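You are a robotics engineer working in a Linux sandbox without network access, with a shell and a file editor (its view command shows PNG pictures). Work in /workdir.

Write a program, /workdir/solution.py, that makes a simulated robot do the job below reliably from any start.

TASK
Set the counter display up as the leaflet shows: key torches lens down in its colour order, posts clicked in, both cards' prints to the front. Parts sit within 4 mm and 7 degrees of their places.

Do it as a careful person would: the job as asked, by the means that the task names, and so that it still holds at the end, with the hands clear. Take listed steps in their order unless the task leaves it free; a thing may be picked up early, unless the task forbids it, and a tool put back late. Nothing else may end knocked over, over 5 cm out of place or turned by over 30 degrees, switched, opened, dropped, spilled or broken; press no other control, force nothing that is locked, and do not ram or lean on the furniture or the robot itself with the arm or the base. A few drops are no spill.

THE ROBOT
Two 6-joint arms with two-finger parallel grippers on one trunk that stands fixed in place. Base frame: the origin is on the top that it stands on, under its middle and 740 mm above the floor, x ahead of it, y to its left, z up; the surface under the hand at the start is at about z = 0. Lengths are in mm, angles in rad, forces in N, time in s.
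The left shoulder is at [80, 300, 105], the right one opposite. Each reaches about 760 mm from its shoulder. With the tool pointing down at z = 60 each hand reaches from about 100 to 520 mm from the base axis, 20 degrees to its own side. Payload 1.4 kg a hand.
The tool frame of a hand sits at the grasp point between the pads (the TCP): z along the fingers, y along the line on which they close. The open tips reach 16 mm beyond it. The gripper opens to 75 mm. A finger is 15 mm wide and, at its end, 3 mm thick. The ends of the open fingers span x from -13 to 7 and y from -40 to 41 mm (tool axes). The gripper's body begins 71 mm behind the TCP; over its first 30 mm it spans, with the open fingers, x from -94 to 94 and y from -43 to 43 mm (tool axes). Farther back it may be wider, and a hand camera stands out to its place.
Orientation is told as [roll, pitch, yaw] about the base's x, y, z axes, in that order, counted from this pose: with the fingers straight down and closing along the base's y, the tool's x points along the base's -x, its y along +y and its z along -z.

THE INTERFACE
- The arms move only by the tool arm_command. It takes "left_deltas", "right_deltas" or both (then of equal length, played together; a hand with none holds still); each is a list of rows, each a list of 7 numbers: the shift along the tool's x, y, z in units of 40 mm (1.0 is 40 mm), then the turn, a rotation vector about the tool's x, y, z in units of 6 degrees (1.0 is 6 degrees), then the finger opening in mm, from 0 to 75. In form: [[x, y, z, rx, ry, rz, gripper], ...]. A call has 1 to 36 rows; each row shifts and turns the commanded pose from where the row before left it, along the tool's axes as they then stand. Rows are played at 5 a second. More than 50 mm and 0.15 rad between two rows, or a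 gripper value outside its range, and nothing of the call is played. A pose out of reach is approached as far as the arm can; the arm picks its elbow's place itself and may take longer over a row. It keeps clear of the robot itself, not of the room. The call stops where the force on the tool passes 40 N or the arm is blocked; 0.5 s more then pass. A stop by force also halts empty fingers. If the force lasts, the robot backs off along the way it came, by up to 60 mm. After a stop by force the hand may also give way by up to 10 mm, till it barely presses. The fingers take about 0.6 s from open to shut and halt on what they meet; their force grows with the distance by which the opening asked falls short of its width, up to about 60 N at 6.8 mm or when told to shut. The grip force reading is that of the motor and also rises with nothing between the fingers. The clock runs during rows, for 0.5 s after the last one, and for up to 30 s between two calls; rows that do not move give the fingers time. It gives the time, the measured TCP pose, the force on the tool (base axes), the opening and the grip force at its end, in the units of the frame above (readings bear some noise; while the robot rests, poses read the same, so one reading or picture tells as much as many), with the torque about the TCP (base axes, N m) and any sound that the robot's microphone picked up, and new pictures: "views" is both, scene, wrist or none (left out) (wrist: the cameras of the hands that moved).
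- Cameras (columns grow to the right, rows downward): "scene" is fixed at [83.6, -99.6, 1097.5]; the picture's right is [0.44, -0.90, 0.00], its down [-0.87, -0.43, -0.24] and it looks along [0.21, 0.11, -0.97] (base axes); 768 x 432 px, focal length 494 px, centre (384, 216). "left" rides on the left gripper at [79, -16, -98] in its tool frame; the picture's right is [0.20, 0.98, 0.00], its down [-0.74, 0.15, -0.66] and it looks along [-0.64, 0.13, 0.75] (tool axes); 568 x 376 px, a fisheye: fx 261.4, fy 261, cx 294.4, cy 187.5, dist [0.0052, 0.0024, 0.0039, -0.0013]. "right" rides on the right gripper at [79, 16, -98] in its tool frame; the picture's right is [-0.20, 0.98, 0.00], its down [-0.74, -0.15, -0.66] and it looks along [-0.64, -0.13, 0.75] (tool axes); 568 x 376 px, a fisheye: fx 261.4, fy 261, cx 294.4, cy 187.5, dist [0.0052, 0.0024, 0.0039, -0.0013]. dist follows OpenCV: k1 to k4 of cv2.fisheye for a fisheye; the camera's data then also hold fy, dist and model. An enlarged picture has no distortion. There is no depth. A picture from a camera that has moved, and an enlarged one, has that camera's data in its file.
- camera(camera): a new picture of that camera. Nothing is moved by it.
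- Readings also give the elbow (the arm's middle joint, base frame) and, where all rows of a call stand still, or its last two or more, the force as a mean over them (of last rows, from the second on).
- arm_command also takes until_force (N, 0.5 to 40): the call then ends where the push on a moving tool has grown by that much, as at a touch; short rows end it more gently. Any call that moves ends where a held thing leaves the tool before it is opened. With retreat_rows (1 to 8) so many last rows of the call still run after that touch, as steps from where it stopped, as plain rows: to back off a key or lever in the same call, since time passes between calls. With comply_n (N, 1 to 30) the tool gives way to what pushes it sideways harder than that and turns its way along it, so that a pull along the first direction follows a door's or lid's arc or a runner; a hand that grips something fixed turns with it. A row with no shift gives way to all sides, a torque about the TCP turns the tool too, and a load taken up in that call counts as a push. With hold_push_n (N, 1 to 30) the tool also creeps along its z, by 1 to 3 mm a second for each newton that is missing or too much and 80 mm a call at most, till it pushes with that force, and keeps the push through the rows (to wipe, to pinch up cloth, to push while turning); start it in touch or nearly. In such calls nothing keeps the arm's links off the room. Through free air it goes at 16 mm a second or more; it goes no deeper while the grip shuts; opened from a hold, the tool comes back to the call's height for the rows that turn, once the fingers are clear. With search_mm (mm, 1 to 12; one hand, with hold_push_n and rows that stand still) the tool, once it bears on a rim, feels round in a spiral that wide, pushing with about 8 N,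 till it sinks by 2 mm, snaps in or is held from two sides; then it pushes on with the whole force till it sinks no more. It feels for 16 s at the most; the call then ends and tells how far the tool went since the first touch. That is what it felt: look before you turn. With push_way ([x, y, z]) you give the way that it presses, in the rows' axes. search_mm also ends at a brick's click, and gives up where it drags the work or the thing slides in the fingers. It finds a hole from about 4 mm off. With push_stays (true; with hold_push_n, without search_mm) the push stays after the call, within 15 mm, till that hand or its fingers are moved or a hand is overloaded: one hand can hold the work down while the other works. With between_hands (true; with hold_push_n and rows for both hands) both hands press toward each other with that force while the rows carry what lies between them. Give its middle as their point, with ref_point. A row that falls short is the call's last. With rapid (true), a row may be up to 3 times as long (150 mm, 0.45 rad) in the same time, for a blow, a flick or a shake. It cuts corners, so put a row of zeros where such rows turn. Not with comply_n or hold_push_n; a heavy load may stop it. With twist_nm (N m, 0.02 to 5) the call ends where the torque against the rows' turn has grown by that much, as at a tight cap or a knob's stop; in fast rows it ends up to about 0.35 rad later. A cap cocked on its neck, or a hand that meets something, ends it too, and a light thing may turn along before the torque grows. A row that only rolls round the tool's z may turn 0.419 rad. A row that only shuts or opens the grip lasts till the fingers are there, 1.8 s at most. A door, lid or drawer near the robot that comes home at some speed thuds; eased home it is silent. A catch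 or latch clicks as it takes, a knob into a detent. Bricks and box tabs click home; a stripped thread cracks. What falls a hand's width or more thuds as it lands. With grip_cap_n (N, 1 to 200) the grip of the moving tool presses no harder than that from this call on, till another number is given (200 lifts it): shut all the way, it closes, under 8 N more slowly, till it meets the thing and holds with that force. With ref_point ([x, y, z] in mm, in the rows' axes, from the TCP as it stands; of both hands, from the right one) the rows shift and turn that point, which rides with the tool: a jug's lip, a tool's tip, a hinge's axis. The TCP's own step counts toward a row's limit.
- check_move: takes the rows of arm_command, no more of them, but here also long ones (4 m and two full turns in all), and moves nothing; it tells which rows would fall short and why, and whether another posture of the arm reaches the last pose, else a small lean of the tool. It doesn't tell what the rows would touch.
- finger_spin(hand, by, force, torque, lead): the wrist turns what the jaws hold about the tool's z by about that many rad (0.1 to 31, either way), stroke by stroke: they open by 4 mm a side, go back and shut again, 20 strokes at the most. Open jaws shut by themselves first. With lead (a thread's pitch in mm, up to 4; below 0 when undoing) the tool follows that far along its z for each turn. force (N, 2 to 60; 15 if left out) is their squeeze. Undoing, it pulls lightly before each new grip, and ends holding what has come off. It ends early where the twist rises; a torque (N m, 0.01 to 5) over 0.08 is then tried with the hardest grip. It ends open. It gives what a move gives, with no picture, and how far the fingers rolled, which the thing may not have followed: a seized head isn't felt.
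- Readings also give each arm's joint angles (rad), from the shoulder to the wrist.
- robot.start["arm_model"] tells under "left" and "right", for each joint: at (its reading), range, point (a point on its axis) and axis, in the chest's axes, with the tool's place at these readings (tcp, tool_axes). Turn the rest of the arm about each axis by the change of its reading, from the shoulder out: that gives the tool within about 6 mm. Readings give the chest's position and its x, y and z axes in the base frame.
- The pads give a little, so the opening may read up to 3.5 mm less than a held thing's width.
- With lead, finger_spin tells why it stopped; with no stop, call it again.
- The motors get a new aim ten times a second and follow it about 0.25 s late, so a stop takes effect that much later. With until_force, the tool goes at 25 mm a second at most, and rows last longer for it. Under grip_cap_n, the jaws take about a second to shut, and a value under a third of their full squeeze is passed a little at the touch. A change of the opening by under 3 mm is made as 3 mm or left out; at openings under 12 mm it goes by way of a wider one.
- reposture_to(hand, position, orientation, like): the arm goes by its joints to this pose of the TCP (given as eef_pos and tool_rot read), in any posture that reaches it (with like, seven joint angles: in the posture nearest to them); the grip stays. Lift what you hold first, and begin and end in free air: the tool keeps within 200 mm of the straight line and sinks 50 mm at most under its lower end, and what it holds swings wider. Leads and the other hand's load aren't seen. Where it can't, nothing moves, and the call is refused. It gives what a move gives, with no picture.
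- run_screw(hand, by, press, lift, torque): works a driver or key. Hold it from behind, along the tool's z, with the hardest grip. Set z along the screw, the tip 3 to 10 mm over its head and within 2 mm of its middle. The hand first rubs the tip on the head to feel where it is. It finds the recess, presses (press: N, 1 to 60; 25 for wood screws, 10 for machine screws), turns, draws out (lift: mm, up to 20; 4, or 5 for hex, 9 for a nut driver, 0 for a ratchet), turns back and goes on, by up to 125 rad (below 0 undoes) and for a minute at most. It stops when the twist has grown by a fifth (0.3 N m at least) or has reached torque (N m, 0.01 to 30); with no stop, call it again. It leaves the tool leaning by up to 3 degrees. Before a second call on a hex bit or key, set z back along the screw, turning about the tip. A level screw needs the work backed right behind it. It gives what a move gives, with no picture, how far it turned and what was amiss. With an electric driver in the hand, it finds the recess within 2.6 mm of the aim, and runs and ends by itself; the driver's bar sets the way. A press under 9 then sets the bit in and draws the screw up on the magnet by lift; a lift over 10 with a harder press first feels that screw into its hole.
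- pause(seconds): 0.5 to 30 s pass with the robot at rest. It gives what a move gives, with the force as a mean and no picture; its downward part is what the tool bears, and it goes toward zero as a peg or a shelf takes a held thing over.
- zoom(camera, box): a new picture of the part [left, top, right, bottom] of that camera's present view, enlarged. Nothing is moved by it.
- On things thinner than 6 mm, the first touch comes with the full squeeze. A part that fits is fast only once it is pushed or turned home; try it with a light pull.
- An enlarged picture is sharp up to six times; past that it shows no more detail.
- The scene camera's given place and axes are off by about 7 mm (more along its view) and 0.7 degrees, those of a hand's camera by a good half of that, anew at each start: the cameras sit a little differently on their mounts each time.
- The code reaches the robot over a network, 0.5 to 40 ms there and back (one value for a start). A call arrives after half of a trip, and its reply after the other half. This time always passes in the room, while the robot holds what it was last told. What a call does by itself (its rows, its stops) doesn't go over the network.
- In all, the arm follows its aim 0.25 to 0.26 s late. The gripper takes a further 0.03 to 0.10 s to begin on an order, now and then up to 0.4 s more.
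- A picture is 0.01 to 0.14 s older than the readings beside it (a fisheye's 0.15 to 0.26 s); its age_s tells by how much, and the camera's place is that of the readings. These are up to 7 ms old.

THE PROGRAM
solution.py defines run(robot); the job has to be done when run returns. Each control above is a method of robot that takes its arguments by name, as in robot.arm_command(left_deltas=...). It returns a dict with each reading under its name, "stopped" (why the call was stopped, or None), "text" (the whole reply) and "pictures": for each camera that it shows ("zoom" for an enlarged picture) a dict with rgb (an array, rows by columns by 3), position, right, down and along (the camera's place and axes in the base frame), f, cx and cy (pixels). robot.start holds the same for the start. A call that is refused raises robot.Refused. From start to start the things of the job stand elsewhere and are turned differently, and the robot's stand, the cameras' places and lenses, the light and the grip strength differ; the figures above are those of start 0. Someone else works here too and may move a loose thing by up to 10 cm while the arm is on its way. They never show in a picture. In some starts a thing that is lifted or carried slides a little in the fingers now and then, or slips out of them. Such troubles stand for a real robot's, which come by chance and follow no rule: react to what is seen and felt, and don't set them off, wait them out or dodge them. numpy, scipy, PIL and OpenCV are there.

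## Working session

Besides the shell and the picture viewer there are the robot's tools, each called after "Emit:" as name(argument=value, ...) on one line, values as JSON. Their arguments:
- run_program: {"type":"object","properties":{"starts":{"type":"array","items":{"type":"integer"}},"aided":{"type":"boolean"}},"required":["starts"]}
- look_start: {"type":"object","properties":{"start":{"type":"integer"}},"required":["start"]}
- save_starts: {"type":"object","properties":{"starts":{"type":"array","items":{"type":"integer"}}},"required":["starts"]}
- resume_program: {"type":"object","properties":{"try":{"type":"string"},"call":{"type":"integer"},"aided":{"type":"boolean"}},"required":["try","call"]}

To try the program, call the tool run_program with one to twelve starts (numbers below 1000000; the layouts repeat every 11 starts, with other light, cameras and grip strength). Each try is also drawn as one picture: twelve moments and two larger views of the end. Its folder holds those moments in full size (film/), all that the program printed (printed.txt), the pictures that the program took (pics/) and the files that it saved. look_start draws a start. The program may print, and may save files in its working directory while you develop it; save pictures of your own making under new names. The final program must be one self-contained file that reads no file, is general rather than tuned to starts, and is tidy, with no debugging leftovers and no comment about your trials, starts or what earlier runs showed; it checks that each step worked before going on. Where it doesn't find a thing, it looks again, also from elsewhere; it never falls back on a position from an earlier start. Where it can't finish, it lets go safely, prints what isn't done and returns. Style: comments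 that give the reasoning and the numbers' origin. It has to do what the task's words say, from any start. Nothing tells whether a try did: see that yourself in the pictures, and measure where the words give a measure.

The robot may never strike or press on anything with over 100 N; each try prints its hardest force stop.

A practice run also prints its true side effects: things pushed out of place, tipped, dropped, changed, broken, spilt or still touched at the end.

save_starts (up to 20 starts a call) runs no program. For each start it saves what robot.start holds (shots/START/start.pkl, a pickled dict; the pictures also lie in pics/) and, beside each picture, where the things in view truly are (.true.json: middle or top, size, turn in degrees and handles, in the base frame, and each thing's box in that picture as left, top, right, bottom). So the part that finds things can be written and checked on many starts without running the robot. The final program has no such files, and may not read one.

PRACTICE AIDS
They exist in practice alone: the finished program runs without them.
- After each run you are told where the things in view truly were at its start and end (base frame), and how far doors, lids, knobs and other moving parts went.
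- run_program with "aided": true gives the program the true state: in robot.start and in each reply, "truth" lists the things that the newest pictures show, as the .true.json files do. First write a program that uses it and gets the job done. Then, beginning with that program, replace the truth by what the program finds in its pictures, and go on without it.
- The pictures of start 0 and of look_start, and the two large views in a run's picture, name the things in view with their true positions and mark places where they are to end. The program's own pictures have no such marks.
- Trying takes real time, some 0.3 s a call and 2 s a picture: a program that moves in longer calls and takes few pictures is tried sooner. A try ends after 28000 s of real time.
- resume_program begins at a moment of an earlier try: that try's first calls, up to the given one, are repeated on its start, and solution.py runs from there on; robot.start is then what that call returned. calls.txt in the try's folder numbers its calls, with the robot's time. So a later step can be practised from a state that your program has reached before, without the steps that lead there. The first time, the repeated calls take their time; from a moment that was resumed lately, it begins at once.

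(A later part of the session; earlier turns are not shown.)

```bash
cd /workdir && cat src/j_skill.py
```

```text
# ----------------------------------------------------------------------------
# Taking, handing over and setting in
# ----------------------------------------------------------------------------
class Worker(Cell):
    def confirm(self, hand, thing):
        """Looks whether a thing, and what it stands on, is still where the plan has it."""
        loose, before = thing.stack[0], thing.pose
        if self.in_sight(hand, loose) > 0.15:
            group = [member for member in self.group(loose) if not member.shape.smooth or member is loose]
            view = self.close_view(hand, group, 20)
            if not self.follow(view, group):
                if loose.parent is None:
                    self.lose(loose)
                raise Trouble(f"the {loose.name} is not where it was")
        distance, angle = apart(before, thing.pose)
        if distance > 15 or angle > 12 * DEG:
            raise Trouble(f"the {loose.name} has moved")

    def look_in_hand(self, hand):
        return self.follow(self.close_view(hand, [hand.held]), [hand.held])

    def grip(self, hand, thing, grasp):
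        """Comes to a grasp in stages, with a look at each, and shuts the fingers on the thing."""
        tool, width, opening, _ = grasp
        way = hand.way_out(thing.pose @ tool, opening, self.obstacles(hand))
        hand.travel(hand.posture(moved(thing.pose @ tool, way)), opening)
        self.confirm(hand, thing)
        hand.settle(moved(thing.pose @ tool, 0.5 * way), 1.5)
        view = self.close_view(hand, [thing])
        if not self.follow(view, thing.stack):
            self.confirm(hand, thing)
        if len(thing.stack) > 1:
            self.follow(view, [thing])
        hand.settle(thing.pose @ tool, 0.8, tries=4)
        slip = to_vector(inv(hand.pose) @ thing.pose @ tool)
        hand.jaws(0, thing.kind.squeeze)
        # The pads give, so the opening reads up to 3.5 mm under the width.
        if not max(width - 5, 0.6) < hand.opening < width + 2.5:
            missed = hand.opening
            hand.jaws(opening)
            hand.glide(moved(hand.pose, way))
            raise Trouble(f"the fingers shut to {missed:.0f} mm on the {thing.name}, not to {width:.0f} mm")
        # The pads have centred the thing and turned it flat against them.
        thing.put(hand.pose @ from_vector(slip * (1, 0, 1, 0, 1, 0)) @ inv(tool), SLID / 2, SLID, hand, hand.pose)
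        hand.held, hand.held_width = thing, hand.opening

    def take(self, hand, thing, grasp):
        rise = thing.seat.depth + 15 if thing.seat else 30
        self.grip(hand, thing, grasp)
        hand.glide(moved(hand.pose, rise * Z), pace=8)
        self.look_in_hand(hand)

    def let_go(self, hand):
        """Opens and draws back. The command is first set to where the hand is, so that it does not spring."""
        opening = released(hand.held_width + 1)
        hand.held = None
        hand.glide(hand.pose, free=False)
        hand.jaws(opening)
        hand.glide(moved(hand.pose, hand.way_out(hand.pose, opening, self.obstacles(hand))), pace=10)

    def hand_over(self, giver, pose, grasp):
        thing = giver.held
        giver.travel(giver.posture(pose @ inv(thing.local)))
        self.look_in_hand(giver)
        giver.settle(pose @ inv(thing.local), 2)
        taker = self.other(giver)
        self.grip(taker, thing, grasp)
        self.let_go(giver)
        self.look_in_hand(taker)

    def second_eye(self, hand, points, final):
        """Brings the other hand's camera to look across the way of this one's, which judges depth poorly."""
        ray = unit(points.mean(0) - hand.camera.pose[:3, 3])
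        try:
            return [self.move_to_see([self.other(hand)], points, np.ones(len(points)), (170, 340),
                                     lambda along: norm(np.cross(along, ray), axis=1) - 0.3, hand.blocks(final))[0]]
        except NoWay:
            return []

    def sight(self, eyes, thing, seat, points):
        """Pictures that show a thing and its seat together. Tells whether the thing was made out in one."""
        seen = False
        for eye in eyes:
            view = self.view(eye, np.vstack([points, apply(thing.pose, thing.shape.box)]))
            self.follow(view, seat.parent.stack + list(seat.guides))
            seen |= self.follow(view, [thing])
        return seen

    def lower(self, hand, seat, twin, eyes, points):
        """Lines the held thing up over the seat's mouth and lowers it. Tells whether it went all the way down."""
        thing = hand.held

        def tool(height, aside=np.zeros(3)):
            return moved(seat.pose @ shift(z=height) @ twin @ inv(thing.local), aside)

        def down():
            return (inv(seat.pose) @ thing.pose)[2, 3] < 1.3

        for gap, near in ((6, 1.2), (3, 0.6)):
            hand.settle(tool(seat.depth + gap), near, thing.local[:3, 3])
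            if not self.sight(eyes, thing, seat, points):
                raise Trouble(f"the {thing.name} can't be made out in the hand")
        hand.settle(tool(seat.depth + 2), 0.5, thing.local[:3, 3])
        for height in np.arange(seat.depth - 6, 0, -15):
            hand.glide(tool(height), pace=5, free=False)
            if (inv(seat.pose) @ thing.pose)[2, 3] > height + 5:
                return False
        # The soft arm presses with some 0.4 N for each mm of overshoot; a small circle helps the chamfers.
        for over, radius in ((2, 0), (5, 0), (5, 1.5)):
            for angle in range(0, 361 if radius else 1, 90):
                hand.glide(tool(-over, radius * level(angle)), pace=5, free=False)
                if down():
                    return True
        return False

    def set_in(self, hand, seat, twin):
        thing = hand.held
        hovers = hand.posture(moved(seat.pose @ twin @ inv(thing.local), np.outer(seat.depth + np.array([40, 30, 20, 12]), Z)))
        hand.travel(hovers[np.minimum(leeway(hovers), 0.08).argmax()])
        self.confirm(hand, seat.parent)
        self.look_in_hand(hand)
        (x, y, _), top = thing.shape.box[-1], seat.depth
        points = apply(seat.pose, box((-x - 12, x + 12), (-y - 12, y + 12), (top - 5, top + 15)))
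        hand.settle(seat.pose @ shift(z=top + 10) @ twin @ inv(thing.local), 2, thing.local[:3, 3])
        eyes = self.second_eye(hand, points, hand.posture(seat.pose @ twin @ inv(thing.local))) + [hand]
        for _ in range(3):
            if self.lower(hand, seat, twin, eyes, points):
                break
            hand.glide(seat.pose @ shift(z=top + 6) @ twin @ inv(thing.local), pace=6, free=False)
        else:
            raise Trouble(f"the {thing.name} does not go into its seat")
        if thing.kind is POST:
            self.press_home(hand)
        thing.put(between(thing.pose @ twin, seat.pose, 0.7), LIFTED / 2, LIFTED, seat.parent)
        thing.seat = seat
        self.let_go(hand)
        if not self.sight(eyes, thing, seat, points):
            self.lose(thing)
            raise Trouble(f"the {thing.name} is not seen in its seat")

    def press_home(self, hand):
        pass

    def lay_down(self, hand, pose):
        thing = hand.held
        hand.travel(hand.posture(moved(pose @ inv(thing.local), 35 * Z)))
        self.look_in_hand(hand)
        hand.settle(moved(pose @ inv(thing.local), 6 * Z), 1.5)
        self.put_down(hand, pose)

    def put_down(self, hand, pose):
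        thing = hand.held
        hand.glide(moved(pose @ inv(thing.local), -2.5 * Z), pace=4, free=False)
        thing.put(on_table(*thing.pose[:2, 3], yaw_of(thing.pose @ inv(pose))) @ shift(*-pose[:2, 3]) @ pose, NUDGED, NUDGED)
        self.let_go(hand)
        self.confirm(hand, thing)

    def recover(self, trouble):
        """After a trouble: a hand that has lost its load forgets it, and the thing is sought round that place."""
        print(f"{trouble}; trying again")
        for hand in self.hands.values():
            if hand.held is not None and hand.emptied():
                thing, hand.held = hand.held, None
                self.lose(thing)

    def put_all_down(self):
        """Lays whatever a hand holds on the nearest free place."""
        for hand in self.hands.values():
            thing = hand.held
            if thing is None:
                continue
            rest = max(thing.kind.rests, key=lambda rest: rest[2, :3] @ thing.pose[2, :3])
            x, y, yaw = self.random.normal(size=(3, 800)) * self.random.uniform(0, 1, 800) * [[150], [200], [1]]
            poses = on_table(thing.pose[0, 3] + x, thing.pose[1, 3] + y, yaw_of(thing.pose @ inv(rest)) + yaw) @ rest
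            plan = Plan(self, thing)
            costs = plan.leaving(hand, poses)[:, -1] + shortfall(room(thing.kind, poses, plan.blocks), 3, 30) + np.hypot(x, y) / 50 + np.abs(yaw)
            if not np.isfinite(costs.min()):
                raise NoWay(f"no place to lay the {thing.name} down")
            self.lay_down(hand, poses[costs.argmin()])

    def bring(self, thing, seat):
        """Takes one planned step after another, till the thing is seen to sit in its seat."""
        troubles = 0
        for _ in range(30):
            try:
                self.search([part.stack[0] for part in (thing, seat.parent)])
                distance, angle = seat.miss(thing)
                if thing.seat is seat and distance < 2.5 and angle < 5 * DEG:
                    return
                hand, step, *details = Plan(self, thing, 0.7 * troubles).next_step(seat)
                if step == "take":
                    self.take(hand, thing, *details)
                else:
                    {"set in": self.set_in, "hand over": self.hand_over, "lay down": self.lay_down}[step](hand, *details)
            except Trouble as trouble:
                troubles += 1
                self.recover(trouble)
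                if troubles > 10:
                    break
        raise Trouble(f"the {thing.name} could not be brought to its place")

    def level_way(self, hand, thing, tool, goal):
        """The height and poses by which a tray goes to a goal: it slides if it can, else it goes low over the parts."""
        obstacles = Obstacles(self.fixed_blocks() + self.thing_blocks([thing]), -np.inf)
        line = hand.frames_at(np.linspace(*hand.posture(np.array([thing.pose, goal]) @ tool), 25))[6] @ inv(tool)
        way = on_table(line[:, 0, 3], line[:, 1, 3], yaw_of(line))
        # The rack is held far from its centre of mass, so it can only slide.
        for height in (0, 48, 72) if thing.kind is BASE else (0,):
            q = hand.posture(moved(way @ tool, height * Z))
            if leeway(q).min() > 0.02 and hand.clearance(q, obstacles, 30, load=apply(inv(tool), thing.kind.points)).min() > 8 + height / 6:
                return height, way
        return None

    def best_move(self, thing, poses, costs):
        """The cheapest move to one of these poses: (cost, hand, grasp, goal, level way or None)."""
        plan, options = Plan(self, thing), []
        poses, costs = poses[np.isfinite(costs)], costs[np.isfinite(costs)]
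        for hand in self.hands.values():
            taking = plan.taking(hand, [thing.pose])
            plan.costs[hand][np.isinf(taking[0])] = np.inf
            total = taking + plan.leaving(hand, poses) + costs[:, None]
            for k in np.argsort(total.min(1))[:min(40, np.isfinite(total).any(1).sum())]:
                grasp = plan.grasps[total[k].argmin()]
                if thing.kind not in (BASE, RACK):
                    options.append((total[k].min(), hand, grasp, poses[k], None))
                elif way := self.level_way(hand, thing, grasp[0], poses[k]):
                    options.append((total[k].min() + way[0] / 50, hand, grasp, poses[k], way))
        return min(options, key=lambda option: option[0], default=(np.inf, None, None, None, None))

    def move(self, thing, hand, grasp, goal, level_way):
        if hand is None:
            raise NoWay(f"no way to move the {thing.name}")
        if level_way is None:
            self.take(hand, thing, grasp)
            self.lay_down(hand, goal)
            return
        height, way = level_way
        self.other(hand).park()
        self.grip(hand, thing, grasp)
        if height:
            hand.settle(moved(way[0] @ inv(thing.local), height * Z), 3, tries=3)
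            self.look_in_hand(hand)
        hand.trace(hand.posture(moved(way @ inv(thing.local), (height + 1) * Z)))
        hand.settle(moved(goal @ inv(thing.local), (height > 0) * 10 * Z), 4, tries=2)
        hand.droop[:] = 0
        self.put_down(hand, goal)

    def clear_away(self, thing, wanted):
        """Lays a part elsewhere, turned much as it is, since the blocks in wanted need its place."""
        x, y, yaw = self.random.uniform((130, self.side_wall + 150, -0.6), (480, self.far_left - 100, 0.6), (1200, 3)).T
        poses = on_table(x, y, yaw) @ shift(*-thing.centre[:2]) @ thing.pose
        costs = shortfall(room(thing.kind, poses, self.fixed_blocks() + self.thing_blocks([thing])), 20, 55)
        costs += shortfall(room(thing.kind, poses, wanted), 60, 110) + np.hypot(x - thing.centre[0], y - thing.centre[1]) / 150
        self.move(thing, *self.best_move(thing, poses, costs)[1:])
```

```bash
cd /workdir && cat src/k_job.py src/i_plan.py
```

```text
# ----------------------------------------------------------------------------
# The job
# ----------------------------------------------------------------------------
class Job(Worker):
    def __init__(self, robot):
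        super().__init__(robot)
        self.leaflet, self.rack, self.base = self.add(LEAFLET), self.add(RACK), self.add(BASE)
        self.tall_step, self.low_step = self.add(TALL_STEP), self.add(LOW_STEP)
        self.torches = [self.add(kind) for kind in 2 * list(TORCHES.values())]
        self.caps = [self.add(CAP), self.add(CAP)]
        self.posts, self.header, self.price = [self.add(POST), self.add(POST)], self.add(HEADER), self.add(PRICE)
        for thing, x, y, depth in ((self.posts[0], -100, 0, 20), (self.posts[1], 100, 0, 20), (self.header, 0, 52, 14), (self.price, 0, 0, 10)):
            thing.put(shift(x, y, RACK_TOP), spread(0.3, 0.05, 0.3, 0.2), spread(0.7, 0.3, 1.5, 0.5), self.rack)
            thing.seat = Seat(self.rack, thing.home, depth)
        self.order, self.places, self.rack_home = None, [], None

    def survey(self):
        for hand in self.hands.values():
            hand.rise()
            self.calibrate(hand)
            hand.park()
        loose = [thing for thing in self.things if thing.parent is None]
        self.search(loose)
        # The job's things stand clear of the side wall, the rack by 310 mm or more, and clear of other work.
        self.side_wall = min(self.side_wall, self.rack.centre[1] - 310, min(thing.centre[1] for thing in loose) - 180)
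        self.far_left = max(self.leaflet.centre[1] + 420, max(thing.centre[1] for thing in loose) + 130)
        # An arm's errors come apart only in views from several postures.
        for hand in 2 * [self.left, self.right]:
            points = np.array([thing.centre for thing in loose])
            self.move_to_see([hand], points, self.random.uniform(0.2, 1, len(loose)), (220, 380))
            self.take_bearings(hand, 3)
        self.rack_home = self.rack.pose

    def read_leaflet(self):
        points = apply(self.leaflet.pose, LEAFLET_DISCS)
        readings, hand, inward = [], None, (self.leaflet.pose @ LEAFLET_LEAN)[:3, 1]
        for _ in range(6):
            view = self.close_view(hand, [Fixture(LEAFLET.sketch, self.leaflet.pose)])
            if self.follow(view, [self.leaflet]):
                order = colour_order(view, self.leaflet)
                if order and order in readings:
                    self.order = order
                    self.places = self.seats()
                    return
                readings.append(order)
            hand, _ = self.move_to_see(self.hands.values(), points, np.ones(8), (200, 450), lambda along: along @ inward)
            self.wide_view(hand)
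        raise Trouble("the leaflet's colours could not be read twice alike")

    def place_base(self):
        """An arm reaches all seats well with the base 320 mm off and turned 65 degrees from facing it: the fingers
        have to lean along the header card to get high enough, and the wrist leans outward much better than aside."""
        foot = min((hand.local[:3, 3] for hand in self.hands.values()), key=lambda foot: norm(foot - self.rack.centre))
        inward, random, n = -np.sign(foot[1]), self.random, 1500
        reach, bearing = random.normal(325, 50, n), inward * random.uniform(-20, 75, n) * DEG
        places = on_table(foot[0] + reach * np.cos(bearing), foot[1] + reach * np.sin(bearing),
                          bearing + (random.choice((-1, 1), n) * random.normal(65, 16, n) - 90) * DEG)
        small = [self.low_step, self.tall_step] + self.torches + self.caps
        for attempt in range(12):
            try:
                self.put_all_down()
                self.search([self.base] + small)
                poses = np.array([self.base.pose, *places])
                out = poses[:, :3, 3] - foot
                facing = np.arccos((unit(out) * poses[:, :3, 1]).sum(1).clip(-1, 1)) / DEG
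                costs = ((norm(out, axis=1) - 320) / 40) ** 2 + ((facing - 65) / 12) ** 2
                costs += ((inward * np.arctan2(out[:, 1], out[:, 0]) / DEG - 20) / 25) ** 2
                # The hand leans toward the same end of the header card at the rack as at the base.
                costs += 8 * np.maximum(0, -(unit(out) * poses[:, :3, 0]).sum(1) * (unit(self.rack.pose[:3, 3] - foot) @ self.rack.pose[:3, 0]))
                # The hand needs room round the display. A part nearer than 40 mm is cleared away, at a price.
                costs += shortfall(room(BASE, poses, self.thing_blocks([self.base] + small)), 25, 130)
                costs += shortfall(room(BASE, poses, self.fixed_blocks()), 15, 50)
                gaps = np.array([room(BASE, poses, thing.blocks()) for thing in small])
                costs += np.minimum(shortfall(gaps, 40, 75), 4).sum(0)
                cost, *move = self.best_move(self.base, places, costs[1:])
                stay = not cost < costs[0] - 1.5 - 0.5 * attempt
                goal = self.base.pose if stay else move[2]
                in_the_way = [thing for thing in small if room(BASE, goal[None], thing.blocks())[0] < 40]
                if in_the_way:
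                    self.clear_away(random.choice(in_the_way), placed(goal, BASE.blocks))
                elif stay:
                    return
                else:
                    self.move(self.base, *move)
            except Trouble as trouble:
                self.recover(trouble)

    def seats(self):
        """The seats in the leaflet's order, each with the parts that fit it."""
        # The low step goes first: beside the tall one there would be no room for a finger.
        seats = [(Seat(self.base, shift(0, y, BASE_TOP), 4.9), [step]) for step, y in ((self.low_step, -29.1), (self.tall_step, 20.9))]
        for (step, x), colour in zip(itertools.product((self.tall_step, self.low_step), CUPS), self.order):
            seats.append((Seat(step, shift(x, 0, step.shape.box[-1, 2] - CUP_DEPTH), CUP_DEPTH),
                          [torch for torch in self.torches if torch.kind is TORCHES[colour]]))
        sockets = [Seat(self.base, shift(x, 59.05, BASE_TOP), 20.2) for x in (-100, 100)]
        seats += [(socket, [post]) for socket, post in zip(sockets, self.posts)]
        seats.append((Seat(self.base, shift(0, 59.05, BASE_TOP + GROOVE_FOOT), POST_LENGTH - GROOVE_FOOT, self.posts), [self.header]))
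        seats += [(Seat(post, shift(z=POST_LENGTH - CAP_DEPTH), CAP_DEPTH), self.caps) for post in self.posts]
        return seats + [(Seat(self.base, shift(0, -63.2, BASE_TOP), 9.8), [self.price])]

    def fill(self, seat, parts):
        if any(part.seat is seat for part in parts):
            return
        free = [part for part in parts if part.seat is None or part.parent is self.rack]
        part = min(free, key=lambda part: norm(part.centre - seat.pose[:3, 3]) - 1000 * isinstance(part.parent, Hand))
        if part in (self.header, self.price) and part.parent is self.rack:
            self.draw_rack_near()
        self.bring(part, seat)

    def draw_rack_near(self):
        """A card is taken with the fingers in its plane, which shortens the reach; if need be the rack is drawn nearer."""
        seats = {parts[0]: seat for seat, parts in self.places if parts[0] in (self.header, self.price)}
        for _ in range(4):
            try:
                self.put_all_down()
                self.search([self.rack])
                x, y, yaw = self.random.normal((-50, 0, 0), (50, 50, 0.35), (800, 3)).T
                places = shift(*self.rack.pose[:2, 3]) @ on_table(x, y, yaw) @ turn(z=yaw_of(self.rack.pose))
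                costs = np.zeros(len(places) + 1)
                for other in [other for other in seats if other.parent is self.rack]:
                    plan = Plan(self, other, without=[self.rack])
                    plan.aim_for(seats[other])
                    poses = np.array([self.rack.pose, *places]) @ other.local
                    costs += np.min([(plan.taking(hand, poses) + plan.finish[hand]).min(1) for hand in self.hands.values()], 0)
                if costs[0] < min(costs.min() + 5, 14):
                    break
                gaps = room(RACK, places, self.fixed_blocks() + self.thing_blocks([self.rack]))
                costs = costs[1:] + shortfall(gaps, 12, 50) + np.hypot(x, y) / 50 + np.abs(yaw) * 3
                self.move(self.rack, *self.best_move(self.rack, places, costs)[1:])
            except Trouble as trouble:
                self.recover(trouble)

    def return_rack(self):
        home = self.rack_home
        for _ in range(4):
            try:
                self.put_all_down()
                self.search([self.rack])
                distance, angle = apart(self.rack.pose, home)
                if distance < 25 and angle < 12 * DEG:
                    return
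                x, y, yaw = self.random.normal(0, (8, 8, 0.05), (100, 3)).T
                self.move(self.rack, *self.best_move(self.rack, home @ on_table(x, y, yaw), np.hypot(x, y) / 5)[1:])
            except Trouble as trouble:
                self.recover(trouble)
        raise Trouble("the rack is not back in its place")
# ----------------------------------------------------------------------------
# Choosing hands and grasps
# ----------------------------------------------------------------------------
class Seat:
    """Where a part belongs: its pose on a parent, how deep it goes in there, and other parts that guide it."""

    def __init__(self, parent, local, depth, guides=()):
        self.parent, self.local, self.depth, self.guides = parent, local, depth, guides

    @property
    def pose(self):
        return self.parent.pose @ self.local

    def miss(self, thing):
        """How far a thing's middle and its turn are off."""
        middle = shift(*thing.shape.centre)
        return min((apart(self.pose @ twin @ middle, thing.pose @ middle) for twin in thing.kind.twins), key=lambda m: m[1])


def shortfall(value, least, ample):
    """A cost that is 0 from ample on, grows to 4 at least, and bars what lies under that."""
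    return np.where(value > least, 4 * (np.maximum(ample - value, 0) / (ample - least)) ** 2, np.inf)


def room(kind, poses, blocks):
    """The gap between a thing at these poses and some blocks, up to 150 mm."""
    return Obstacles(blocks, -np.inf).clearance(apply(poses, kind.points), 0, 150)


class Plan:
    """The next step that brings a thing toward its seat.

    Working back from the seat, it keeps for each hand and grasp the cost of finishing and the step that begins
    it: setting the thing in, handing it over, or laying it on the table to take it anew. A torch lies on the
    flats by which it has to be set in, and many parts lie out of the reach of the hand that sets them."""

    def __init__(self, cell, thing, whim=0.0, without=()):
        self.cell, self.thing, self.whim = cell, thing, whim
        self.holder = thing.parent if isinstance(thing.parent, Hand) else None
        self.grasps = thing.kind.grasps + ([] if self.holder is None else [self.holder.grasp()])
        self.tools, self.widths, self.openings, costs = map(np.array, zip(*self.grasps))
        self.blocks = cell.fixed_blocks() + cell.thing_blocks([thing, *without])
        self.obstacles = Obstacles(self.blocks)
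        own = Obstacles(placed(inv(thing.pose), [b for member in cell.group(thing) for b in member.blocks()]), -np.inf)
        self.costs = {}
        for hand in cell.hands.values():
            gaps = np.minimum(hand.hand_clearance(self.tools, own, self.openings, True),
                              hand.hand_clearance(self.tools, own, self.widths + 8, True))
            self.costs[hand] = np.where(gaps > 1, costs + whim * cell.random.random(len(costs)), np.inf)
            if self.holder:
                self.costs[hand][-1] = 0 if hand is self.holder else np.inf

    def access(self, hand, poses, lift, openings):
        """What it costs to have the thing at each pose in each grasp, and lifted from there (poses x grasps)."""
        tools = np.asarray(poses)[:, None] @ self.tools
        able = np.isfinite(self.costs[hand]) & (apply(tools, (-44, 0, -100))[..., 2] > 50)
        q = hand.posture(np.array([tools[able], moved(tools[able], lift * Z)]))
        costs, openings = shortfall(leeway(q).min(0), 0.03, 0.25), np.broadcast_to(openings, able.shape)[able]
        reached = np.flatnonzero(np.isfinite(costs))
        for k in np.array_split(reached, range(1000, len(reached), 1000)) if len(reached) else ():
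            costs[k] += shortfall(np.minimum(hand.clearance(q[0, k], self.obstacles, openings[k], True),
                                             hand.clearance(q[1, k], self.obstacles, openings[k]) + 1), 0.8, 6)
        result = np.full(able.shape, np.inf)
        result[able] = costs
        return result + self.whim * self.cell.random.random((len(result), 1))

    def taking(self, hand, poses, lift=30):
        return self.access(hand, poses, lift, self.openings) + self.costs[hand]

    def leaving(self, hand, poses, lift=30):
        return self.access(hand, poses, lift, released(self.widths))

    def offer(self, hand, costs, step):
        """Keeps the best of some ways to finish (ways x grasps) where they beat the ones known."""
        for grasp in np.flatnonzero(costs.min(0) < self.finish[hand]):
            way = costs[:, grasp].argmin()
            self.finish[hand][grasp], self.steps[hand][grasp] = costs[way, grasp], step(way)

    def handovers(self, giver, taker, wanted):
        """Tries poses in the air between the arms, for the taker's best grasps and the giver's wanted ones."""
        random, worth = self.cell.random, self.finish[taker] + self.costs[taker]
        if not (wanted.any() and np.isfinite(worth).any()):
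            return
        tools = moved(np.tile(np.eye(4), (2500, 1, 1)), random.uniform((150, -110, 90), (340, 110, 210), (2500, 3)))
        tools[:, :3, :3] = Rotation.from_quat(random.normal(size=(2500, 4))).as_matrix()
        back = shift(*40 * FINGER_BACK)
        costs = shortfall(leeway(taker.posture(np.array([tools, tools @ back]))).min(0), 0.05, 0.3)
        tools, costs = tools[np.isfinite(costs)], costs[np.isfinite(costs)]
        for second in [k for k in np.argsort(worth)[:8] if np.isfinite(worth[k])]:
            hand = Obstacles(placed(self.tools[second], taker.hand_blocks(self.openings[second])), -np.inf)
            pair = shortfall(giver.hand_clearance(self.tools, hand, released(self.widths), True), 3, 12)
            firsts, poses = np.flatnonzero(np.isfinite(pair) & wanted), tools @ inv(self.tools[second])
            held = poses[:, None] @ self.tools[firsts]
            q = giver.posture(np.array([held, held @ back]))
            total = np.full((len(poses), len(self.tools)), np.inf)
            total[:, firsts] = shortfall(leeway(q).min(0), 0.05, 0.3) + costs[:, None] + pair[firsts] + worth[second] + 4
            # The rest of the arms is checked only for the best few poses of each grasp.
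            checked = np.full(total.shape, np.inf)
            for k, first in enumerate(firsts):
                best = [way for way in np.argsort(total[:, first])[:6] if total[way, first] < self.finish[giver][first]]
                if best:
                    gaps = np.minimum(giver.clearance(q[0, best, k], self.obstacles, 75),
                                      taker.clearance(taker.posture(tools[best]), self.obstacles, 75))
                    checked[best, first] = total[best, first] + shortfall(gaps, 15, 35)
            self.offer(giver, checked, lambda way: ("hand over", poses[way], self.grasps[second]))

    def set_downs(self):
        """Tries free places on the table, in each rest in which the thing is no more than twice as high as wide."""
        kind, random, finish = self.thing.kind, self.cell.random, {hand: costs.copy() for hand, costs in self.finish.items()}
        for rest, oddness in zip(kind.rests, kind.oddness):
            size = np.ptp(apply(rest, kind.shape.box), axis=0)
            if size[2] > 2 * size[:2].min():
                continue
            x, y, yaw = random.uniform((150, -450, 0), (470, 450, 2 * np.pi), (900, 3)).T
            poses = on_table(x, y, yaw) @ shift(*-apply(rest, kind.shape.centre)[:2]) @ rest
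            costs = shortfall(room(kind, poses, self.blocks), 20, 55) + 10 * oddness + 6
            best = np.argsort(costs)[:min(200, np.isfinite(costs).sum())]
            if len(best):
                poses, costs = poses[best], costs[best]
                costs += np.min([(self.taking(hand, poses) + finish[hand]).min(1) for hand in finish], 0)
                for hand in finish:
                    self.offer(hand, self.leaving(hand, poses) + costs[:, None], lambda way: ("lay down", poses[way]))

    def aim_for(self, seat):
        """Begins with the grasps in which a hand can set the thing in directly."""
        twins = self.thing.kind.twins
        self.finish, self.steps = {hand: np.full(len(self.tools), np.inf) for hand in self.costs}, {hand: {} for hand in self.costs}
        for hand in self.costs:
            self.offer(hand, self.leaving(hand, [seat.pose @ twin for twin in twins], seat.depth + 12),
                       lambda way: ("set in", seat, twins[way]))

    def next_step(self, seat):
        """The hand, and what it is to do: (hand, "take", grasp) or the step that begins the cheapest finish."""
        thing, hands = self.thing, list(self.costs)
        if self.holder:
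            begin = {hand: np.r_[np.full(len(self.tools) - 1, np.inf), self.costs[hand][-1]] for hand in hands}
        else:
            begin = {hand: self.taking(hand, [thing.pose], thing.seat.depth + 15 if thing.seat else 30)[0] for hand in hands}
        self.aim_for(seat)
        # Each round lets the thing change hands or grasps once more; that is worth it only while the way is dear.
        for limit in (7, 16, 26, np.inf):
            hand = min(hands, key=lambda hand: (begin[hand] + self.finish[hand]).min())
            grasp = (begin[hand] + self.finish[hand]).argmin()
            self.cost = begin[hand][grasp] + self.finish[hand][grasp]
            if self.cost < limit:
                return (hand, *(self.steps[hand][grasp] if self.holder else ("take", self.grasps[grasp])))
            if limit < 20:
                for giver, taker in (hands, hands[::-1]):
                    self.handovers(giver, taker, np.isfinite(begin[giver] if limit < 10 else self.costs[giver]))
            if 10 < limit < np.inf:
                self.set_downs()
        raise NoWay(f"no grasp brings the {thing.name} to its place")
```

```bash
cd /workdir && cat src/g_hand.py src/b_belief.py
```

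```text
# ----------------------------------------------------------------------------
# Moving a hand
# ----------------------------------------------------------------------------
def pose_in(reply, side):
    T = shift(*reply[side + "_eef_pos"])
    T[:3, :3] = Rotation.from_euler("xyz", reply[side + "_tool_rot"]).as_matrix()
    return T @ POINTING_DOWN


def camera_in(picture):
    T = shift(*picture["position"])
    T[:3, :3] = Rotation.from_matrix(np.array([picture["right"], picture["down"], picture["along"]]).T).as_matrix()
    return T


def straight(A, B, pace, swing=0.12):
    """Poses from A to B, at most pace mm and swing rad apart."""
    distance, angle = apart(A, B)
    n = int(np.ceil(max(distance / pace, angle / swing, 1)))
    return [between(A, B, (k + 1) / n) for k in range(n)]


def released(width):
    """The opening that lets go: 4 mm a side, less for a card, which has the torches close behind it."""
    return np.minimum(width + np.minimum(width + 2, 8), 75)


class Hand(Arm):
    """An arm with its controls. It keeps the commanded pose, since rows count from there."""

    # A joint comes to rest this far behind its command (rad); measured on stairs of small steps.
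    FRICTION = np.array([0.002, 0.0035, 0.002, 0.004, 0.0045, 0.0045])
    # Points whose travel stands for that of the whole hand.
    OUTLIERS = np.array([(0, 0, 0), (90, 0, -100), (-90, 0, -100), (-44, 0, -200)], float)

    def __init__(self, cell, side, start):
        foot = np.add(start["chest position"], start["arm_model"][side]["point"][0])
        super().__init__(cell.belief, side, shift(*foot[:2].round()))
        self.cell, self.aim, self.ordered = cell, pose_in(start, side), 75.0
        self.droop, self.held_width = np.zeros(6), 0.0
        # Drawn back and raised, the left arm also turned away from the work.
        self.rest = np.array([0.5 if side == "left" else 0.0, -0.65, 1.8, 1.25, 0, 0])
        self.take(start)

    def take(self, reply):
        self.read(pose_in(reply, self.side))
        self.opening = reply[self.side + "_gripper_width"]

    def bodies(self):
        """What the cameras see of the arm; the fingers come first."""
        fingers = [Fixture(shape, shift(y=side * self.opening / 2), self) for side, shape in zip((1, -1), FINGER_SHAPES)]
        return fingers + [Fixture(shape, np.eye(4), self) for shape in (WRIST_SHAPE, CAMERA_SHAPES[self.side])] + [
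            Fixture(shape, self.frames()[k]) for k, shape in LINK_SHAPES.items()]

    def load(self):
        return () if self.held is None else apply(self.held.local, self.held.kind.points)

    def grasp(self):
        """The present hold, told like one of a kind's grasps."""
        return inv(self.held.local), self.held_width, released(self.held_width), 0.0

    def emptied(self):
        return self.opening < max(self.held_width - 8, 0.4 * self.held_width)

    def command(self, poses, opening=None, **options):
        """Plays poses, given as the motors read them. Returns the last reply."""
        self.ordered = self.ordered if opening is None else float(np.clip(opening, 0, 75))
        for first in range(0, len(poses), 36):
            part = poses[first:first + 36]
            steps = [to_vector(inv(a) @ b) for a, b in zip([self.aim] + part, part)]
            rows = [[*map(float, d[:3] / 40), *map(float, d[3:] / (6 * DEG)), self.ordered] for d in steps]
            reply = self.cell.call("arm_command", **{self.side + "_deltas": rows}, **options)
            short = "out of reach" in reply["text"]
            # After a stop, a row that fell short or a call that feels its way, the command is where the tool is.
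            gave = reply["stopped"] or short or "hold_push_n" in options
            self.aim = self.reading(self.q) if gave else part[-1]
            if self.held is not None and self.emptied():
                raise Trouble(f"the {self.held.name} has left the {self.side} hand")
            if short or (reply["stopped"] and "until_force" not in options):
                raise Trouble(f"the {self.side} arm stopped short: {reply['stopped'] or 'out of reach'}")
        return reply

    def jaws(self, opening, squeeze=200):
        """Opens to that width, or shuts with that force."""
        self.command([self.aim] * 2, opening, grip_cap_n=squeeze)

    def aim_at(self, pose):
        """The command under which the tool comes to rest at this true pose, and the posture there."""
        q = self.posture(pose)
        if leeway(q) < -0.02:
            raise NoWay(f"the {self.side} arm cannot reach a pose")
        lead = self.droop + self.FRICTION * np.tanh((q - self.q) / 0.004)
        return self.reading(np.clip(q + lead, LOWEST, HIGHEST)), q

    def glide(self, pose, pace=20.0, free=True, **options):
        """Goes straight to a true pose. In free air, what it misses by goes into the next aim."""
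        aim, q = self.aim_at(pose)
        reply = self.command(straight(self.aim, aim, pace), **options)
        if free:
            self.droop = np.clip(self.droop + 0.6 * (q - self.q), -0.06, 0.06)
        return reply

    def trace(self, postures):
        """Goes slowly through postures that lie close together."""
        poses = [self.aim]
        for pose in self.reading(np.clip(postures + self.droop, LOWEST, HIGHEST)):
            poses += straight(poses[-1], pose, 15, 0.08)
        self.command(poses[1:])

    def settle(self, pose, near, point=(0, 0, 0), axis=Z, tries=5):
        """Goes to a pose till a point of the tool is that near to its place, and twice as near across an axis."""
        for _ in range(tries):
            miss = apply(self.pose, point) - apply(pose, point)
            along = miss @ axis
            if norm(miss - along * axis) < near and abs(along) < 2 * near and apart(self.pose, pose)[1] < 0.015 * near:
                return
            self.glide(pose)

    def strides(self, a, b):
        """How far the hand goes (mm) between postures."""
        points = [apply(joint_frames(q)[6], self.OUTLIERS) for q in (a, b)]
        return norm(points[0] - points[1], axis=-1).max(-1)

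    def route(self, goal, obstacles, opening, margin=18.0):
        """Postures from here to the goal that keep the margin: the shortest way over a net of trial postures."""
        ends, load = np.array([self.q, goal]), self.load()
        at_ends = self.clearance(ends, obstacles, opening, load=load)

        def spare(q):
            # Close to an end the way needs little more room than the end itself has.
            needed = np.min([0.8 * min(gap, 1.25 * gap) - 1 + 0.2 * self.strides(q, end) for gap, end in zip(at_ends, ends)], 0)
            return np.minimum(self.clearance(q, obstacles, opening, load=load) - np.minimum(needed, margin),
                              leeway(q) - min(leeway(ends).min() - 0.01, 0.03))

        def leg(a, b):
            return np.linspace(a, b, 3 + int(np.abs(b - a) @ (500, 500, 400, 250, 200, 100) / 20))

        if spare(leg(*ends)).min() > 0:
            return ends
        random, tools = self.cell.random, self.frames_at(ends)[6]
        raised = [moved(T, way * d) for T in tools for way in (Z, -T[:3, 2]) for d in (15, 35, 60, 100, 150)]
        raised = self.posture(np.array(raised))
        for count in (40, 100, 250):
            along = np.clip(random.uniform(-0.3, 1.3, (6 * count, 1)), 0, 1)
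            nodes = ends[0] + along * (goal - ends[0]) + random.normal(size=(6 * count, 6)) * random.uniform(0.05, 0.6, (6 * count, 1))
            nodes = np.vstack([raised, nodes])
            nodes = nodes[leeway(nodes) > 0.02]
            nodes = np.vstack([ends, nodes[spare(nodes) > 0][:count]])
            lengths = norm((nodes[:, None] - nodes) * (1, 1, 1, 0.7, 0.7, 0.4), axis=2) + 0.05
            clear = set()
            for _ in range(4 * count):
                total, before = dijkstra(lengths, indices=0, return_predecessors=True)
                if not np.isfinite(total[1]):
                    break
                way = [1]
                while way[0]:
                    way.insert(0, before[way[0]])
                for a, b in zip(way, way[1:]):
                    if (a, b) not in clear and spare(leg(nodes[a], nodes[b])).min() <= 0:
                        lengths[a, b] = lengths[b, a] = np.inf
                        break
                    clear.add((a, b))
                else:
                    return nodes[way]
        raise NoWay(f"no free way for the {self.side} arm")

    def travel(self, goal, opening=None):
        """Goes to a posture round all that is known, more slowly where there is little room."""
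        widest, other = max(opening or 0, self.opening), self.cell.other(self)
        direct = np.linspace(self.q, goal, 20)
        if other.held is None and self.clearance(direct, Obstacles(other.blocks(), -np.inf), widest, load=self.load()).min() < 22:
            if np.abs(other.q - other.rest).max() > 0.1 and goal is not self.rest:
                other.park()
        obstacles = self.cell.obstacles(self, transit=True)
        way, poses = self.route(goal, obstacles, widest), []
        for a, b in zip(way, way[1:]):
            q = np.linspace(a, b, 60)
            tools = self.reading(q)
            pace = np.clip(self.clearance(q[1:], obstacles, widest, load=self.load()) + 10, 15, 45)
            swing = Rotation.from_matrix(np.swapaxes(tools[1:, :3, :3], 1, 2) @ tools[:-1, :3, :3]).magnitude()
            rows = np.maximum.reduce([self.strides(q[1:], q[:-1]) / pace, swing / 0.13, np.full(59, np.abs(b - a).max() / 59 / 0.16)])
            rows = np.r_[0, np.cumsum(rows)] + 1e-9 * np.arange(60)
            # Half a row at each end of a leg eases the start and keeps the late arm from cutting the corner.
            at = np.linspace(0, rows[-1], 2 * int(np.ceil(rows[-1])) + 1)
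            t = np.interp(np.r_[at[1::2], rows[-1]], rows, np.linspace(0, 1, 60))
            poses += list(self.reading(a + t[:, None] * (b - a)))
        self.command(straight(self.aim, poses[0], 20) + poses[1:], opening)
        self.droop = np.clip(goal - self.q - self.FRICTION * np.tanh((goal - way[-2]) / 0.004), -0.06, 0.06) * 0.7

    def park(self):
        self.travel(self.rest)

    def rise(self):
        """From the start straight up over the posts' height; the wrist gets that high only when it leans."""
        self.glide(shift(*self.pose[:2, 3], 210) @ turn(z=self.q[0]) @ turn(y=-20 * DEG) @ POINTING_DOWN)

    def way_out(self, tool, opening, obstacles):
        """The freest straight way (a vector) on which the open fingers come to a grasp or leave it."""
        ways = [way * length for length in (50, 28) for way in (tool[:3, :3] @ FINGER_BACK, Z, -tool[:3, 2], unit(Z - tool[:3, 2]))]
        worths = []
        for way in ways:
            q = self.posture(moved(tool, np.outer(np.linspace(0.15, 1, 7), way)))
            spare = leeway(q).min()
            gaps = self.clearance(q, obstacles, opening, True) if spare > 0.01 else np.full(7, -100)
            worths.append(min(gaps.min(), 3) * 2 + min(gaps[-1], 25) / 5 + min(spare, 0.1) * 30 + norm(way) / 25)
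        if max(worths) < -50:
            raise NoWay(f"the {self.side} arm has no way in or out")
        return ways[np.argmax(worths)]
# ----------------------------------------------------------------------------
# What is believed: one Kalman filter over all poses and calibrations
# ----------------------------------------------------------------------------
class Belief:
    """The errors of all poses, with their joint covariance.

    The hands lie some degrees from where they are read, and the parts' lead-ins are under 2 mm wide. In one
    filter every look at a part also calibrates the arm that looks, and a held part and its seat that show in
    the same picture are known to each other much better than either is known in the room."""

    def __init__(self):
        self.x, self.P = np.zeros(0), np.zeros((0, 0))

    def add(self, sigma):
        first = len(self.x)
        self.x = np.r_[self.x, np.zeros(len(sigma))]
        self.P = block_diag(self.P, np.diag(np.square(sigma)))
        return slice(first, len(self.x))

    def fade(self, part, keep, covariance):
        """Keeps a share of what is known of some errors; the rest is drawn anew with that covariance."""
        self.x[part] *= keep
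        self.P[part] *= keep
        self.P[:, part] *= keep
        self.P[part, part] += (1 - keep ** 2) * covariance


def spread(xy, z, lean, yaw):
    """Standard deviations of a pose, from mm and degrees."""
    return np.array([xy, xy, z, lean * DEG, lean * DEG, yaw * DEG])


# How far a thing may have gone unseen: on the table, in a seat, and in the fingers (the tool's axes).
NUDGED = spread(4, 0.02, 0.02, 4)
LIFTED = spread(0.7, 3, 1.5, 1)
SLID = np.array([3, 0.5, 3, 1.5 * DEG, 5 * DEG, 1.5 * DEG])


class Frame:
    """An uncertain pose that may ride on a parent's."""

    def __init__(self, belief, home, sigma, parent=None):
        self.belief, self.home, self.parent = belief, home, parent
        self.part, self.found = belief.add(sigma), True

    @property
    def local(self):
        return self.home @ from_vector(self.belief.x[self.part])

    @property
    def pose(self):
        return self.local if self.parent is None else self.parent.pose @ self.local

    def twists(self):
        """How the pose moves with each of the belief's errors (6 x errors, in the room's axes)."""
        A = np.zeros((6, len(self.belief.x))) if self.parent is None else self.parent.twists()
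        A[:, self.part] = twist_map(self.pose)
        return A

    def rides_on(self, other):
        return self is other or (self.parent is not None and self.parent.rides_on(other))

    @property
    def known(self):
        return self.found and (self.parent is None or self.parent.known)


class Thing(Frame):
    """A loose part of some kind. Its slack is how far it may have gone unseen from where it is believed."""

    def __init__(self, belief, kind):
        super().__init__(belief, np.eye(4), np.ones(6))
        self.kind, self.shape, self.name = kind, kind.shape, kind.name
        self.found, self.slack, self.seat = False, np.eye(6), None

    @property
    def centre(self):
        return apply(self.pose, self.shape.centre)

    def covariance(self, sigma, about=None):
        """Deviations along and about a frame (else the room's axes at the thing's middle), as a covariance."""
        B = twist_map(inv(self.pose) @ (shift(*self.centre) if about is None else about)) * sigma
        return B @ B.T

    def put(self, pose, sigma, slack, parent=None, about=None):
        """Forgets where the thing was; from now on it is at this pose, on the table or on a parent."""
        self.parent, self.home = parent, pose if parent is None else inv(parent.pose) @ pose
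        self.found, self.seat = True, None
        self.belief.fade(self.part, 0.0, np.zeros((6, 6)))
        self.belief.P[self.part, self.part] = self.covariance(sigma, about)
        self.slack = self.covariance(slack, about)

    @property
    def stack(self):
        """The thing and all that it stands on, the lowest first."""
        return (self.parent.stack if isinstance(self.parent, Thing) else []) + [self]

    def blocks(self):
        return placed(self.pose, self.kind.blocks)
```

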